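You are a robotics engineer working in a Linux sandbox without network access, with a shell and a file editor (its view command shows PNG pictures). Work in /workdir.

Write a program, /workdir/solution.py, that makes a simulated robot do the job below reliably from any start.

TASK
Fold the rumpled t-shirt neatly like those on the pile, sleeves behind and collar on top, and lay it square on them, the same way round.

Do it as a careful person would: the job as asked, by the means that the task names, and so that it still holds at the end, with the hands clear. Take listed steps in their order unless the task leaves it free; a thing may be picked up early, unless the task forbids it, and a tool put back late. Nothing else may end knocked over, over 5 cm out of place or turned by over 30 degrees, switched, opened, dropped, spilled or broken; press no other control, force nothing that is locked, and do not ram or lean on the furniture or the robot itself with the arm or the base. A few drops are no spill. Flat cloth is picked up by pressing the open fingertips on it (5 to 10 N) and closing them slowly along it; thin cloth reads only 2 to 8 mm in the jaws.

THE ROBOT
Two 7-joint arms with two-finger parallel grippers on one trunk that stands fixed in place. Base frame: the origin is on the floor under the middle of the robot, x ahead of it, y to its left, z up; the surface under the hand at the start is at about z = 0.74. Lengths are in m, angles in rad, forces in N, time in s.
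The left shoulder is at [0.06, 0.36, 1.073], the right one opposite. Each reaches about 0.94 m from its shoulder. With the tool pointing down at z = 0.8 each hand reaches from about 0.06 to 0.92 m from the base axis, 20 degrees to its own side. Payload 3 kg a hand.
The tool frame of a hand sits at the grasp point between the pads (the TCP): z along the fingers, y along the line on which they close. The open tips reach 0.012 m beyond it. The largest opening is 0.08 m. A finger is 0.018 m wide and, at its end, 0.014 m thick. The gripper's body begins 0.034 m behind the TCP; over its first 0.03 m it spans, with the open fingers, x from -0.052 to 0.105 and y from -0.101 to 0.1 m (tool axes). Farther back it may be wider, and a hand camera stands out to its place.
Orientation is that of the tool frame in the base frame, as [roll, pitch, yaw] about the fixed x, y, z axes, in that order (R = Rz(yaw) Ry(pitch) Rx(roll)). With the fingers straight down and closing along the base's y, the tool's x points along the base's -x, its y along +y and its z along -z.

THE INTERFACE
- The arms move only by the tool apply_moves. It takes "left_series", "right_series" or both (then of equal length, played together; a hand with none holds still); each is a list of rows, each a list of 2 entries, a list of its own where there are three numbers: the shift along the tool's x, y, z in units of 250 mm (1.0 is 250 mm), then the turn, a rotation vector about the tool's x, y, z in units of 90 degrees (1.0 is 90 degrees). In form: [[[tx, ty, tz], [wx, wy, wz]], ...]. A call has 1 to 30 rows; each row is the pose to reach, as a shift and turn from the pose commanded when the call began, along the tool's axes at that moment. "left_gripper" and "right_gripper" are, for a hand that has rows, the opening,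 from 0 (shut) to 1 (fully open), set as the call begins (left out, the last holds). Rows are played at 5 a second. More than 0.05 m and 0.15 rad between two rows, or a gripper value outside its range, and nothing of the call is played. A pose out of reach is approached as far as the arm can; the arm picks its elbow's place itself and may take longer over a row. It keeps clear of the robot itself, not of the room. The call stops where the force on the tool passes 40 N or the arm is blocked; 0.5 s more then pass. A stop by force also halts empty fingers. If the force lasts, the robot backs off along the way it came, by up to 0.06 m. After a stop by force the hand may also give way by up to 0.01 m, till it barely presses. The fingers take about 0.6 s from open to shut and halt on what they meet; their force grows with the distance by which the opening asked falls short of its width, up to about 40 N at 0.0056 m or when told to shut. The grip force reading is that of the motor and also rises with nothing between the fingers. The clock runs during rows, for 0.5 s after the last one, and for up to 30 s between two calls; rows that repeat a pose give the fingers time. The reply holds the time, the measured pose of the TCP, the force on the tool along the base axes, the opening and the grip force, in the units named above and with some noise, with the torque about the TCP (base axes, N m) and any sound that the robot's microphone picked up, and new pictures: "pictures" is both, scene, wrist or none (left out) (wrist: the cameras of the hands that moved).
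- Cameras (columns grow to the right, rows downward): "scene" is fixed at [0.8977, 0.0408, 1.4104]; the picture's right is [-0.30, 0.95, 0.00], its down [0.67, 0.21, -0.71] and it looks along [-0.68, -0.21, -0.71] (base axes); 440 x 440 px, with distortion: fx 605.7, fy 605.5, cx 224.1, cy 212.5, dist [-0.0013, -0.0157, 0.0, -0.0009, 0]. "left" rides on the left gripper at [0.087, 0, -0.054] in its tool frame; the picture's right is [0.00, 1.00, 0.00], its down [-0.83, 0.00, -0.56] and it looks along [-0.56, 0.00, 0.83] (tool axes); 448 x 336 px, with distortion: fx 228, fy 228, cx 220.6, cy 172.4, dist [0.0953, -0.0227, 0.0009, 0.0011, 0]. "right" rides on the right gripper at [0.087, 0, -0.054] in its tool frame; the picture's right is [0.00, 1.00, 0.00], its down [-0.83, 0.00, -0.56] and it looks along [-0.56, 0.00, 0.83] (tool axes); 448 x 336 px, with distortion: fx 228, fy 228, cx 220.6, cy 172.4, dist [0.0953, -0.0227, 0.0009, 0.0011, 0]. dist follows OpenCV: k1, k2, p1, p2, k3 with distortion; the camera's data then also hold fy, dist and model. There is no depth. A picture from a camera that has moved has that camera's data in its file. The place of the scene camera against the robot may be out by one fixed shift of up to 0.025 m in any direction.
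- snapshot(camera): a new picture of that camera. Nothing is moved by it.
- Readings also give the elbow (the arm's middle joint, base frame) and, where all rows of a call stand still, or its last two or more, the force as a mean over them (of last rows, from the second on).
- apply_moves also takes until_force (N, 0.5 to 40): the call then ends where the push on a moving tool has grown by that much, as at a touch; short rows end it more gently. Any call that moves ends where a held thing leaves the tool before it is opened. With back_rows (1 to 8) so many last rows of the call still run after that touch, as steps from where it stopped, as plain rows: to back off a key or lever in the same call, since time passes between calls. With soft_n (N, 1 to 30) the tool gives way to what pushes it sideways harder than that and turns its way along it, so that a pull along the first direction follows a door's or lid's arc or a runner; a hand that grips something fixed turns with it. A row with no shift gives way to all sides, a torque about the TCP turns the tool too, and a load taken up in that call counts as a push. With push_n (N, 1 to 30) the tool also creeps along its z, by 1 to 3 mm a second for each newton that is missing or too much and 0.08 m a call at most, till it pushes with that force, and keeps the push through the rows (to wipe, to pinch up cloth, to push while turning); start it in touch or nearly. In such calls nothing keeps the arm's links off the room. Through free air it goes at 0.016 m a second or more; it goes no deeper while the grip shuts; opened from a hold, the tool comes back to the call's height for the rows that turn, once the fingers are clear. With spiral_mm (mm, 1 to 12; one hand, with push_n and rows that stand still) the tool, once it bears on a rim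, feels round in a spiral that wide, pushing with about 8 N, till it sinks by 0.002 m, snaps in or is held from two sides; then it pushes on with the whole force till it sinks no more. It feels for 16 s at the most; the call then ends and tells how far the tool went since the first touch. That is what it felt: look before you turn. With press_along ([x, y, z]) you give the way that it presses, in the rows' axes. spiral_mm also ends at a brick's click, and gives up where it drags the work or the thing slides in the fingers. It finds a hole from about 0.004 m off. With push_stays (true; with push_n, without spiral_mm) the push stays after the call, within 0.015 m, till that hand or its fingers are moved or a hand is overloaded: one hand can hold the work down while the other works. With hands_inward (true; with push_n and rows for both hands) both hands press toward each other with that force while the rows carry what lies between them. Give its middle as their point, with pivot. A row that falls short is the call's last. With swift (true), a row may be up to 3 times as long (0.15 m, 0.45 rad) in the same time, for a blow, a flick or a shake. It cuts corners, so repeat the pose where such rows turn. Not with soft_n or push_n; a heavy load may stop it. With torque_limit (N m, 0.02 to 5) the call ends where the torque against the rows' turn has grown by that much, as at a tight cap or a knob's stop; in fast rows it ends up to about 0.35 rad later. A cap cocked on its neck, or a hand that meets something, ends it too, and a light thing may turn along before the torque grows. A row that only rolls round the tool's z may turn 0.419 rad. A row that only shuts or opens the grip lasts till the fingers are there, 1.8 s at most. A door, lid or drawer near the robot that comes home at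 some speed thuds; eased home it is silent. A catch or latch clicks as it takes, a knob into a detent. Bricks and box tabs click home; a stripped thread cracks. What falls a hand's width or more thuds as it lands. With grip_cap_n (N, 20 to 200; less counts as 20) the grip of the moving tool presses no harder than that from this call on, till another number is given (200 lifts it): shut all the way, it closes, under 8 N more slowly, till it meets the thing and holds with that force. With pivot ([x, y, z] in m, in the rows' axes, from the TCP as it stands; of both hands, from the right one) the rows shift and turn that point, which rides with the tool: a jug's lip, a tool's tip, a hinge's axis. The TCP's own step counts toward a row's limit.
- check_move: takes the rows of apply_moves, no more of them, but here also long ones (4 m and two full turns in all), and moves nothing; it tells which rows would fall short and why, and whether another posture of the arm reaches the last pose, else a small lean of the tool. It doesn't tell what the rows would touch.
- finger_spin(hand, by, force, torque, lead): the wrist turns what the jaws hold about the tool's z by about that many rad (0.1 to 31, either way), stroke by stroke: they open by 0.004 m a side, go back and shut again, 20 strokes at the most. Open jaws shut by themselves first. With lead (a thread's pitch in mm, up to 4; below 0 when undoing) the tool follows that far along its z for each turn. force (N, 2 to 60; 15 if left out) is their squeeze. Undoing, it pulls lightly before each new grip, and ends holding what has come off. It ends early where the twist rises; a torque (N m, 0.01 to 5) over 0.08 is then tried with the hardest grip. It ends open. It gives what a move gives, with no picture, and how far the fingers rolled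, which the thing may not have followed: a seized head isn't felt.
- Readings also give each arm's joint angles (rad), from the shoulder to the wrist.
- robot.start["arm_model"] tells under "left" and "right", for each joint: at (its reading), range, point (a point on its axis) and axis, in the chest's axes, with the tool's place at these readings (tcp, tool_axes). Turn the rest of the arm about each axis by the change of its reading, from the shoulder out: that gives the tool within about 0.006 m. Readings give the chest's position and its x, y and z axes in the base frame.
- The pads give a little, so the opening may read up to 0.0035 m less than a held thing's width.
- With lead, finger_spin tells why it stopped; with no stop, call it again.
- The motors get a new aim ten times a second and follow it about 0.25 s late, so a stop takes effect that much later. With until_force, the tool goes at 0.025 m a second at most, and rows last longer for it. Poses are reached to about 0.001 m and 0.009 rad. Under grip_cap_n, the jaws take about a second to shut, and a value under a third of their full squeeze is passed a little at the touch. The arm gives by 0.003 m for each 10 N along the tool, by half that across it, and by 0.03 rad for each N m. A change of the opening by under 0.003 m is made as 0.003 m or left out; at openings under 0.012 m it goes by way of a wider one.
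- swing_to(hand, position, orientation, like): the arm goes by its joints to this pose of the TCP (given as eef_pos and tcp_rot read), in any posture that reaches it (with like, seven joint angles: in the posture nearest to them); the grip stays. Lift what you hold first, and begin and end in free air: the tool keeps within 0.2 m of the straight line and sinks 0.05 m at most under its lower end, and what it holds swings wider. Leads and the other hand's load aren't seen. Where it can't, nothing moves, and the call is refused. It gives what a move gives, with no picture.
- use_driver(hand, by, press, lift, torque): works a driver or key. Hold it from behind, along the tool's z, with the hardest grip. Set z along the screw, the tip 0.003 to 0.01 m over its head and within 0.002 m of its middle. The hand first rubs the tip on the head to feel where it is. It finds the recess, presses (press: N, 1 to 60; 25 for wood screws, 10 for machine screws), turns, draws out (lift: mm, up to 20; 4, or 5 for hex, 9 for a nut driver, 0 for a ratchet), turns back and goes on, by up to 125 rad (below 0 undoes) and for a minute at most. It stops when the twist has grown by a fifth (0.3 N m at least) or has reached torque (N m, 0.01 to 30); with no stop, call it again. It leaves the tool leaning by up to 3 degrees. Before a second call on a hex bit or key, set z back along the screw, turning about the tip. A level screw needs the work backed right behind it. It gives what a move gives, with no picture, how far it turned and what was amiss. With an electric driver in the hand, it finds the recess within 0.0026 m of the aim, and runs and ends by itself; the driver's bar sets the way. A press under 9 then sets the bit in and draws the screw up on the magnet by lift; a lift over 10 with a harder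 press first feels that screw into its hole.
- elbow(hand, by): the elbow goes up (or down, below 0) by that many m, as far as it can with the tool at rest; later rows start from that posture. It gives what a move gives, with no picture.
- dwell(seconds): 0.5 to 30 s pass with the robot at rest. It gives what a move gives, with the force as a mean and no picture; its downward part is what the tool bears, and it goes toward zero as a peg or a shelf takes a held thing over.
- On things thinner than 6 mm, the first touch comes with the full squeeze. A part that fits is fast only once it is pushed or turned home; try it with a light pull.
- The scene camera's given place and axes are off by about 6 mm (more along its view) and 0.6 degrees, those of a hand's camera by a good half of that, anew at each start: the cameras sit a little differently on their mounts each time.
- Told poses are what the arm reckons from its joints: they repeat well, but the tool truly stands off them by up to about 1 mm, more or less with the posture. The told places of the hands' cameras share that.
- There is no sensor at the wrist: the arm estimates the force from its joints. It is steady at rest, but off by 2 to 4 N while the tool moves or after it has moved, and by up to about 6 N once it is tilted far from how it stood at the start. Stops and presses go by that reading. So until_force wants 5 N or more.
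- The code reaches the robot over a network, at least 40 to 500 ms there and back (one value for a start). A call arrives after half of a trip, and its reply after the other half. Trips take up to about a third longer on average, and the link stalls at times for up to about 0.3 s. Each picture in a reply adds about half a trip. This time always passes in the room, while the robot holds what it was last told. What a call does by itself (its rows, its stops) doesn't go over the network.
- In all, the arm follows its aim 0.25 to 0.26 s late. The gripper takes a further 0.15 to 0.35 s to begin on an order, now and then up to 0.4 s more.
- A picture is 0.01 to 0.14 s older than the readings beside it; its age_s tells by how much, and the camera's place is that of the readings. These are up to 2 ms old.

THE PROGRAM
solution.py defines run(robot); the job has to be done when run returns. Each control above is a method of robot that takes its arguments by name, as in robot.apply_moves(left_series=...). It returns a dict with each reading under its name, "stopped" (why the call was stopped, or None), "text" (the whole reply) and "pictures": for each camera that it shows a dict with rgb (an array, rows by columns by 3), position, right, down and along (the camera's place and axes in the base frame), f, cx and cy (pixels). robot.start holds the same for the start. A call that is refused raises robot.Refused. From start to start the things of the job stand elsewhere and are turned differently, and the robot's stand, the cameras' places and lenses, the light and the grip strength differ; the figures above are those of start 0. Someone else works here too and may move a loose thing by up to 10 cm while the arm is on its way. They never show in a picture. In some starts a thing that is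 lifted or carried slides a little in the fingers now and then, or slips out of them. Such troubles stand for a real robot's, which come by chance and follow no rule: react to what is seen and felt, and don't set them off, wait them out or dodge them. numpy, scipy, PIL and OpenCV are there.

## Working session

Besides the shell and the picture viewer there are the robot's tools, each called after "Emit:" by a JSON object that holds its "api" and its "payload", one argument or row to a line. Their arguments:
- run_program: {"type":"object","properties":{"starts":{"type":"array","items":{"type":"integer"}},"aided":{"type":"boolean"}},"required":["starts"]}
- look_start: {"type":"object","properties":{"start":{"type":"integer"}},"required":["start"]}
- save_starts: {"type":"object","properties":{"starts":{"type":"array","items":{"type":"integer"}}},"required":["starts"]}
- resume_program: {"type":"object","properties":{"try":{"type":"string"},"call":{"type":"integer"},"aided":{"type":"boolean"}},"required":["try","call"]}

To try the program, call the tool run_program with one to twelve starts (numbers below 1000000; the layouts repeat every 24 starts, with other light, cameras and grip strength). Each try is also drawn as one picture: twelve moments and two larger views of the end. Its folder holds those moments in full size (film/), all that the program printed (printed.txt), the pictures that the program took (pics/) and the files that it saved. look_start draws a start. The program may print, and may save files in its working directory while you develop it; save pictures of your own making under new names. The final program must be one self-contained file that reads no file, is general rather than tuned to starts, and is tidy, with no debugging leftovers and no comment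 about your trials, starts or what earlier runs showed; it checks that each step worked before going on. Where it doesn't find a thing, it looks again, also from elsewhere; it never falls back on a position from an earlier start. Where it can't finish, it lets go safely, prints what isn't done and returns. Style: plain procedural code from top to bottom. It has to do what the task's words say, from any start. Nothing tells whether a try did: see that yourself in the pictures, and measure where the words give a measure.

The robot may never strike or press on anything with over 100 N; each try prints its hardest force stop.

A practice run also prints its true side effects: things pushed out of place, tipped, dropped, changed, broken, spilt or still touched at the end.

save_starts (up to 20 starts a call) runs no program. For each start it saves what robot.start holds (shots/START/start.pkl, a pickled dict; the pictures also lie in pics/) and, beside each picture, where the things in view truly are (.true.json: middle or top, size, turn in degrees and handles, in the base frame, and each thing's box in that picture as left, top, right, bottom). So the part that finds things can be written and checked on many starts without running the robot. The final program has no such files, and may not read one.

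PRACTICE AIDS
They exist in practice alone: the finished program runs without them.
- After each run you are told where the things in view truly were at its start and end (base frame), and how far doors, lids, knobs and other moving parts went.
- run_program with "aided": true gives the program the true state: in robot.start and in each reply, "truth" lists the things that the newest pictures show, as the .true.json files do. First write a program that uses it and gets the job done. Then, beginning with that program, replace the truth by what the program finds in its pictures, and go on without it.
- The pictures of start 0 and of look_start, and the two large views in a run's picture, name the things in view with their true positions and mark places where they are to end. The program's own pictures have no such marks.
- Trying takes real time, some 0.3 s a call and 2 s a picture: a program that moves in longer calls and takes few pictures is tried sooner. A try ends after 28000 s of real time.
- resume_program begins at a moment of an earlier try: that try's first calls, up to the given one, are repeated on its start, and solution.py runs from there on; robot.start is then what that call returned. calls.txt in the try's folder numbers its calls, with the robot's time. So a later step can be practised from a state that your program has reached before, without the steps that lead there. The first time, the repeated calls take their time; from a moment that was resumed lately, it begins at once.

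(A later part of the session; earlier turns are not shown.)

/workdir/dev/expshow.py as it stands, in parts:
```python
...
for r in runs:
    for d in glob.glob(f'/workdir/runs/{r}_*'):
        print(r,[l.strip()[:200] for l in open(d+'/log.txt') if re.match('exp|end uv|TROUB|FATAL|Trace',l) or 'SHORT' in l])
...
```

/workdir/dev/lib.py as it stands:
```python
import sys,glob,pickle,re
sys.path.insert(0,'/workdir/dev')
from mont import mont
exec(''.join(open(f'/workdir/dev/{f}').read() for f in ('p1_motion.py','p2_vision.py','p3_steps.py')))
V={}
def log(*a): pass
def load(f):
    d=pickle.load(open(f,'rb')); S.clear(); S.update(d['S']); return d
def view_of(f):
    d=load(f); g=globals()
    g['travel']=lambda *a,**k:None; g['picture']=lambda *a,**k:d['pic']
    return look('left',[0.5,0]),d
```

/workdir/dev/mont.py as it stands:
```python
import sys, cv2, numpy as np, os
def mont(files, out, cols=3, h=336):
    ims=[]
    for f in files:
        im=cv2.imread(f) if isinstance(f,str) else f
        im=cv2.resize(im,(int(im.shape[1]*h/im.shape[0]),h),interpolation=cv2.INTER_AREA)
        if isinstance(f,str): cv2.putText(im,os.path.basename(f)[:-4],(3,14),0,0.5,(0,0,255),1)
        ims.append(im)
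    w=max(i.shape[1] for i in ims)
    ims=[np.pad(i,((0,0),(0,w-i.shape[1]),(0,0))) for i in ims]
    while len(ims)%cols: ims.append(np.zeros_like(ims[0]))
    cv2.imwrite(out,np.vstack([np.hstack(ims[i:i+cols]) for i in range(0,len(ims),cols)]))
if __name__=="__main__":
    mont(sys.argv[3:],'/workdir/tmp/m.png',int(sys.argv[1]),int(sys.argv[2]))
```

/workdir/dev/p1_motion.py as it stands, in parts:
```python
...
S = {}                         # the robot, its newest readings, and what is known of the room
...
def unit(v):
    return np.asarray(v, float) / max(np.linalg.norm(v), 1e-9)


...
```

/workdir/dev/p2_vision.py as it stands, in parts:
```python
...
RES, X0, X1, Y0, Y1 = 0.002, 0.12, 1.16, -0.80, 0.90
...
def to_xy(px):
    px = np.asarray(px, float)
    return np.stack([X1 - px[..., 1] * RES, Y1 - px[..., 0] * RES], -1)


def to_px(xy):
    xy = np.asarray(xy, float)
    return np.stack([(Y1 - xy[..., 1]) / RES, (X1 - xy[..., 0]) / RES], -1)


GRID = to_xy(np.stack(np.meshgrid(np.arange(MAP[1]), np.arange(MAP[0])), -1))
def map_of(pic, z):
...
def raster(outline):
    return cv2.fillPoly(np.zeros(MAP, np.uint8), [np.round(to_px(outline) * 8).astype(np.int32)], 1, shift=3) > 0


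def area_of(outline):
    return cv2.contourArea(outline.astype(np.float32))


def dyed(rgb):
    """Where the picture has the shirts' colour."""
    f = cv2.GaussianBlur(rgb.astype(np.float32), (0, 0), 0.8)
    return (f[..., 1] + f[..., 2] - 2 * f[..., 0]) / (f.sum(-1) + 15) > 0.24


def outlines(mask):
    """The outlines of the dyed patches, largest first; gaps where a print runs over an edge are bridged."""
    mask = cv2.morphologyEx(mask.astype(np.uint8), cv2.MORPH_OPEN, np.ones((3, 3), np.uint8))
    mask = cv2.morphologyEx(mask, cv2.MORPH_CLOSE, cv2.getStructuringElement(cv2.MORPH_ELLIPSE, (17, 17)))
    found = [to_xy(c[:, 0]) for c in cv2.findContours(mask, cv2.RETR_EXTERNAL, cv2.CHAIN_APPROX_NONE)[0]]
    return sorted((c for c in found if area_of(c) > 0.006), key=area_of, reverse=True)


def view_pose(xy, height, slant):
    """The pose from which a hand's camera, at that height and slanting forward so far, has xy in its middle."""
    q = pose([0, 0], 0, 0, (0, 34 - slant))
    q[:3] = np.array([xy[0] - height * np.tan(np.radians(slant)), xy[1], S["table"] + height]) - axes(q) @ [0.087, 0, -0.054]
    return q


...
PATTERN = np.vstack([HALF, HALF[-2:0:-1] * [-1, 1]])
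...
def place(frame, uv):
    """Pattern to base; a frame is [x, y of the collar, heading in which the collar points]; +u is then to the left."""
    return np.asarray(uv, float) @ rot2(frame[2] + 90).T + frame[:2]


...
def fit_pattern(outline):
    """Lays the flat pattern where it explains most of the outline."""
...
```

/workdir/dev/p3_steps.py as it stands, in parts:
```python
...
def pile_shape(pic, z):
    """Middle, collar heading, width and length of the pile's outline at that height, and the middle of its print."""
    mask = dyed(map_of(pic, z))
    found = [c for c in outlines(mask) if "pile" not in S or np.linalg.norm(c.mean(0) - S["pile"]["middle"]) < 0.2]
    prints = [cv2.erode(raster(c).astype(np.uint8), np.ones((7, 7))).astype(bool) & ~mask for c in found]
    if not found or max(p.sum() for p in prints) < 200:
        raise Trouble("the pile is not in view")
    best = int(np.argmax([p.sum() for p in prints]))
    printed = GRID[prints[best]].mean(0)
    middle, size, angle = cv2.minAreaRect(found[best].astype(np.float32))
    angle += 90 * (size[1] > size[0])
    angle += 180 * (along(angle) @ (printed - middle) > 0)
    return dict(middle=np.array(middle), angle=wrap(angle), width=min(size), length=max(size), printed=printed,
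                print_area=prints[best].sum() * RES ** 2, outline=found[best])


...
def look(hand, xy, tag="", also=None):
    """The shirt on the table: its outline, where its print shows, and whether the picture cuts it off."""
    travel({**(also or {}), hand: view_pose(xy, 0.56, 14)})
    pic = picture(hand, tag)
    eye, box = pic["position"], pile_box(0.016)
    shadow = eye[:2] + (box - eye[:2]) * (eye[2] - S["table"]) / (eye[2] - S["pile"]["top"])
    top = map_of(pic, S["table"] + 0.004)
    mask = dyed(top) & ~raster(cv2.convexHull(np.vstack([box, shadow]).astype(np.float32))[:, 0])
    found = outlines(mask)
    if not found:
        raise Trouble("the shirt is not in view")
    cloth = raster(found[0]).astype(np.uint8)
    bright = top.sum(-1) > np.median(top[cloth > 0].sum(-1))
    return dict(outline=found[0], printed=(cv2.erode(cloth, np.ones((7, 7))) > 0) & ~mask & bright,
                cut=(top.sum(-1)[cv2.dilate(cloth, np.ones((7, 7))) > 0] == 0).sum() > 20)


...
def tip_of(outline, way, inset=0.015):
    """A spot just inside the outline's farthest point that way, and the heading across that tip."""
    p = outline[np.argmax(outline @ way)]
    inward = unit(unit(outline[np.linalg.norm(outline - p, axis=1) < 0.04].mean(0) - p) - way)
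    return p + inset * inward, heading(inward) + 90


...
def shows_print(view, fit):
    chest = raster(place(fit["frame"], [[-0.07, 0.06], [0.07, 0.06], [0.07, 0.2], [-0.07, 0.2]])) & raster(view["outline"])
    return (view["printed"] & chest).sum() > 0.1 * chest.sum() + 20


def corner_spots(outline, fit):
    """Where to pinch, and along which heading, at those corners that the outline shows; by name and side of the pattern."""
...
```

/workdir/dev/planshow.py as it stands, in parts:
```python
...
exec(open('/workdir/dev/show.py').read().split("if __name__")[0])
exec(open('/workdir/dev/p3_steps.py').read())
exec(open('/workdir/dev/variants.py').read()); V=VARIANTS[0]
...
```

View /workdir/tmp/m.png

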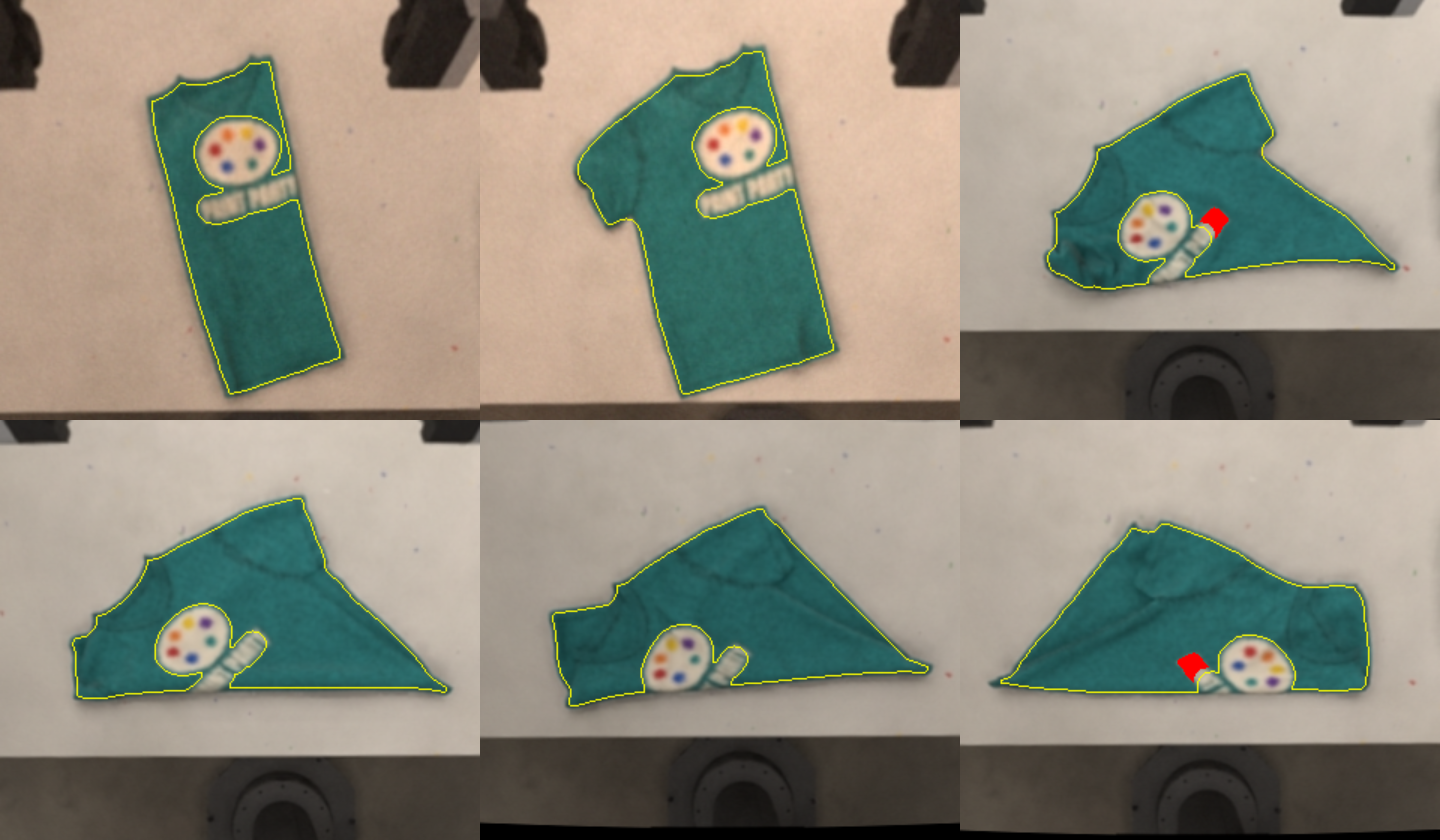

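```bash
cd /workdir && cp -r dev dev_024 && python3 - <<'EOF'
import re
p=open('dev/p2_vision.py').read()
old=p[p.index('def outlines(mask):'):p.index('def view_pose')]
new='''def grown(mask, radius):
    return cv2.distanceTransform((~mask).astype(np.uint8), cv2.DIST_L2, 5) * RES <= radius


def shrunk(mask, radius):
    return ~grown(~mask, radius)


def outlines(rgb, mask):
    """The outlines of the dyed patches, largest first; bays where the print runs over an edge are bridged."""
    mask = shrunk(grown(cv2.morphologyEx(mask.astype(np.uint8), cv2.MORPH_OPEN, np.ones((3, 3))) > 0, 0.016), 0.016)
    f = cv2.GaussianBlur(rgb.astype(np.float32), (0, 0), 0.8)
    hue = f / (f.sum(-1, keepdims=True) + 15)
    bare = np.median(hue[grown(mask, 0.05) & ~mask], axis=0) if mask.any() else 0
    inked = (abs(hue - bare).sum(-1) > 0.1) & ~grown(mask, 0.005)
    count, bays = cv2.connectedComponents((shrunk(grown(mask, 0.06), 0.06) & ~grown(mask, 0.002)).astype(np.uint8))
    for bay in np.flatnonzero(np.bincount(bays[inked], minlength=count)[1:] > 20) + 1:
        mask |= raster(cv2.convexHull(GRID[grown(bays == bay, 0.003)].astype(np.float32))[:, 0])
    found = [to_xy(c[:, 0]) for c in cv2.findContours(mask.astype(np.uint8), cv2.RETR_EXTERNAL, cv2.CHAIN_APPROX_NONE)[0]]
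    return sorted((c for c in found if area_of(c) > 0.006), key=area_of, reverse=True)


'''
p=p.replace(old,new); open('dev/p2_vision.py','w').write(p)
p=open('dev/p3_steps.py').read()
p=p.replace('''    mask = dyed(map_of(pic, z))
    found = [c for c in outlines(mask) if''','''    top = map_of(pic, z)
    mask = dyed(top)
    found = [c for c in outlines(top, mask) if''').replace("found = outlines(mask)","found = outlines(top, mask)")
open('dev/p3_steps.py','w').write(p)
EOF
cat > tmp/t1.py <<'EOF'
exec(open('/workdir/dev/lib.py').read())
ims=[]
fs=[]
for a in sys.argv[2:]: fs+=sorted(glob.glob('/workdir/runs/'+a+'.pkl'))
for f in fs:
    try: v,d=view_of(f)
    except Trouble as t: print(f,t); continue
    top=map_of(d['pic'],0.744)[:,:,::-1].copy()
    fit=fit_pattern(v['outline']); up=shows_print(v,fit)
    top[v['printed']]=top[v['printed']]*[0.7,0.7,1]
    cv2.polylines(top,[to_px(v['outline']).astype(np.int32)],True,(0,255,255),1)
    cv2.polylines(top,[to_px(place(fit['frame'],PATTERN)).astype(np.int32)],True,(0,0,255),1)
    for k,(xy,_) in corner_spots(v['outline'],fit).items(): cv2.circle(top,tuple(to_px(xy).astype(int).tolist()),4,(255,0,255),-1)
    c=to_px(v['outline'].mean(0)).astype(int); top=np.pad(top,((200,200),(200,200),(0,0)))
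    im=top[c[1]+75:c[1]+325,c[0]+40:c[0]+360].copy()
    cv2.putText(im,f.split('start')[1][:-6].replace('_laid','')+f" {fit['score']:.2f} c{fit['cover']:.2f} {'UP' if up else 'dn'}",(2,16),0,0.6,(0,0,255),2)
    ims.append(im)
mont(ims,'/workdir/tmp/m.png',int(sys.argv[1]),250)
EOF
time python3 tmp/t1.py 6 '024_start61/*side*' '024_start62/*laid*' '024_start51/*laid*' '024_start48/*laid*' '024_start52/*laid*'
```

```text
real	0m12.368s
user	0m12.173s
sys	0m0.418s
```

View /workdir/tmp/m.png

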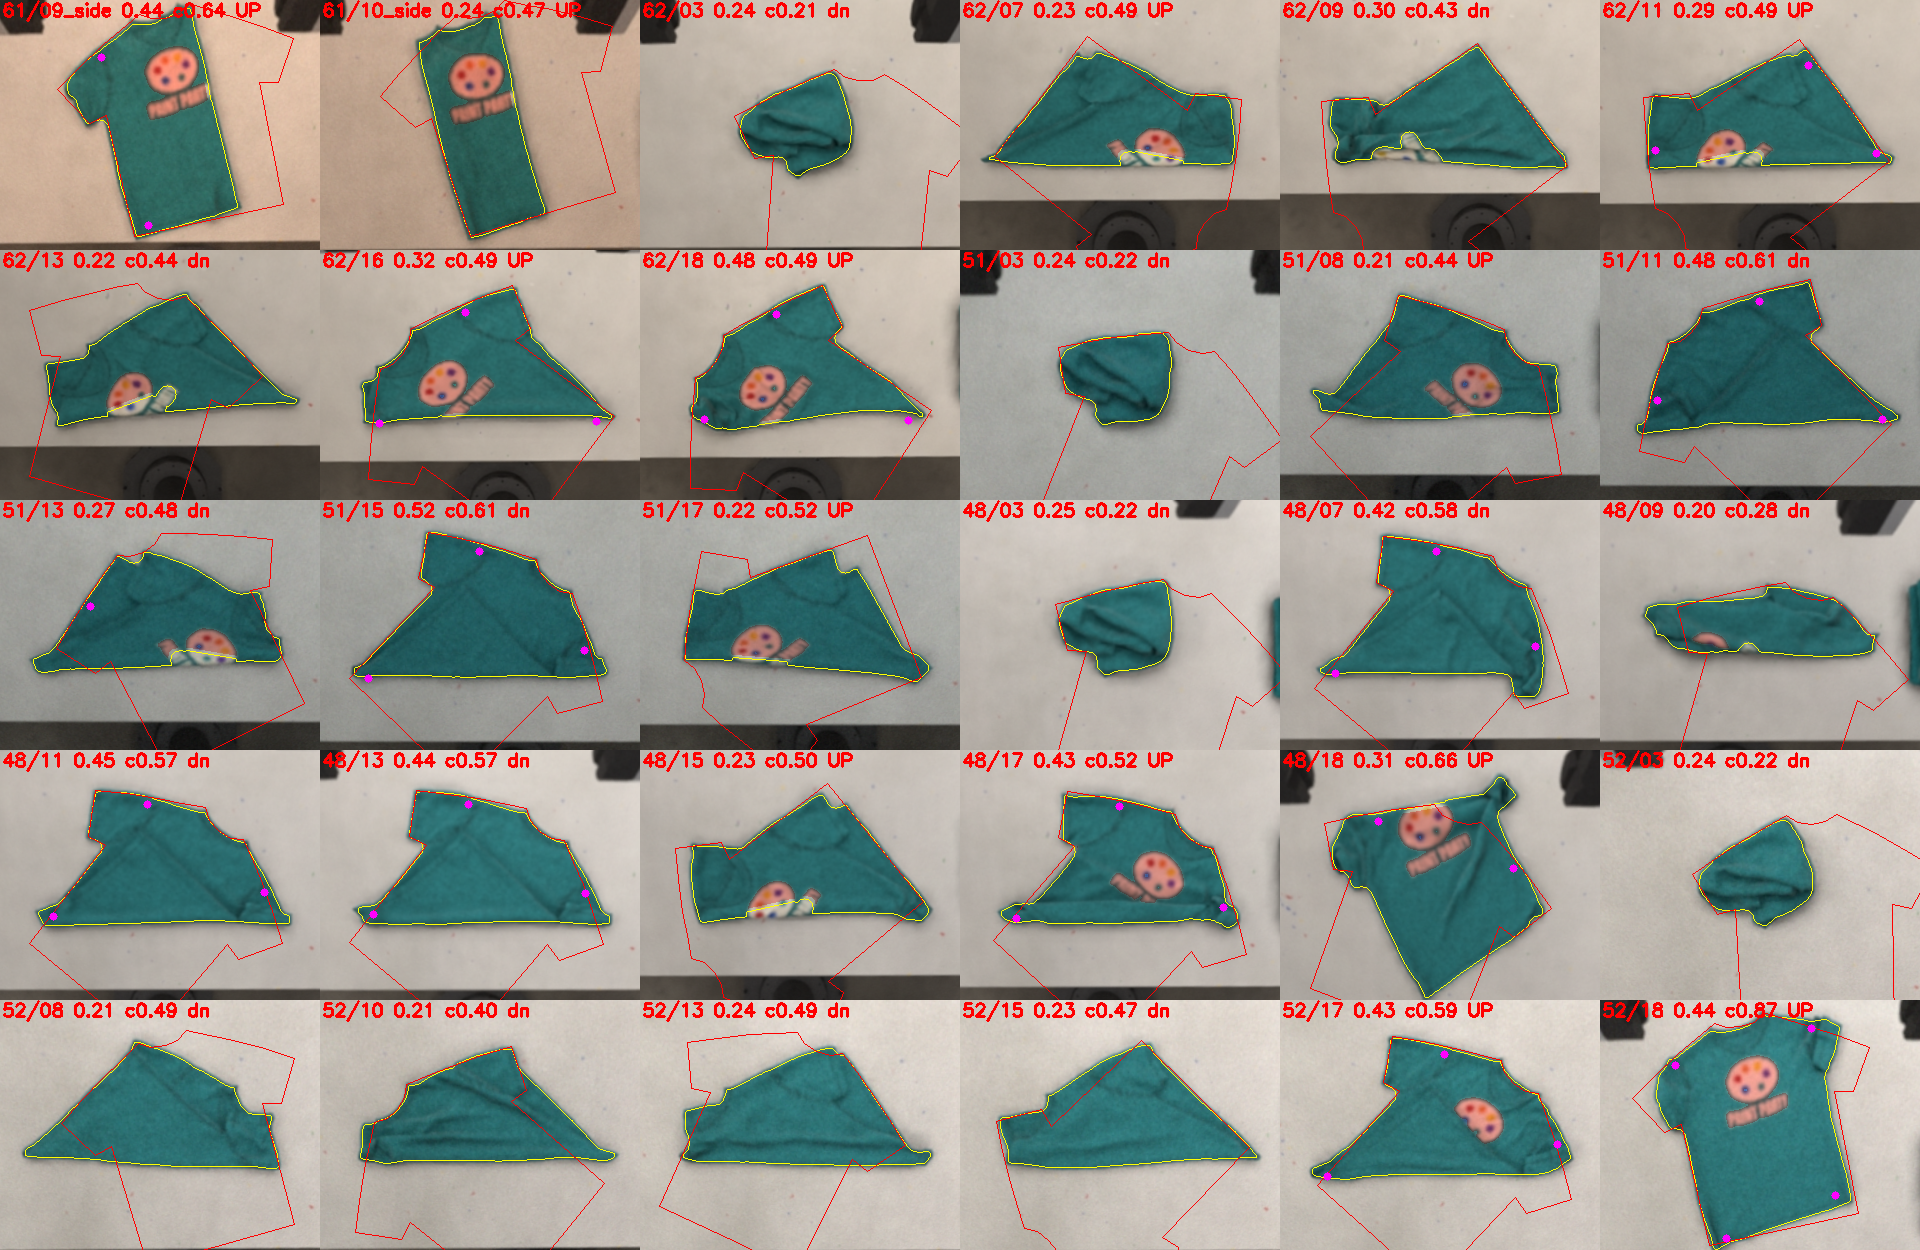

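```bash
cd /workdir && sed -i 's/shrunk(grown(mask, 0.06), 0.06)/shrunk(grown(mask, 0.15), 0.15)/' dev/p2_vision.py && cat > tmp/t2.py <<'EOF'
exec(open('/workdir/dev/lib.py').read())
# last line picture before each laid picture, and the laid picture
ims=[]
for dd in [glob.glob(f'/workdir/runs/{a}')[0] for a in sys.argv[2:]]:
    fs=sorted(glob.glob(dd+'/*.pkl'))
    for f,g in zip(fs,fs[1:]):
        if 'line' in f and 'laid' in g:
            row=[]
            for k in (f,g):
                try: v,d=view_of(k)
                except Trouble: continue
                top=map_of(d['pic'],0.744)[:,:,::-1].copy()
                top=np.clip(top*(215/np.median(top[top.sum(-1)>0])),0,255).astype(np.uint8)
                if k==f:
                    h='left' if k[-5]=='r' else 'right'; held=S['aim'][h][:2]; o=v['outline']
                    far=o[np.argmax(np.linalg.norm(o-held,axis=1))]; p,_=tip_of(o,unit(far-held))
                    cv2.circle(top,tuple(to_px(p).astype(int).tolist()),3,(255,0,255),-1)
                    c=to_px(far+unit(held-far)*0.10).astype(int); top=np.pad(top,((200,200),(200,200),(0,0)))
                    im=cv2.resize(top[c[1]+140:c[1]+260,c[0]+125:c[0]+275],(225,180),interpolation=cv2.INTER_CUBIC)
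                    cv2.putText(im,f.split('start')[1][:5]+f" {np.linalg.norm(far-held):.2f}",(2,16),0,0.6,(0,0,255),2)
                else:
                    c=to_px(v['outline'].mean(0)).astype(int); top=np.pad(top,((200,200),(200,200),(0,0)))
                    im=cv2.resize(top[c[1]+85:c[1]+315,c[0]+40:c[0]+360],(250,180),interpolation=cv2.INTER_AREA)
                row.append(im)
            if len(row)==2: ims.append(np.hstack(row))
mont(ims,'/workdir/tmp/m.png',int(sys.argv[1]),180)
EOF
python3 tmp/t2.py 4 024_start48 024_start51 024_start62 024_start52 024_start56 024_start57 024_start61
```

```text
(no output)
```

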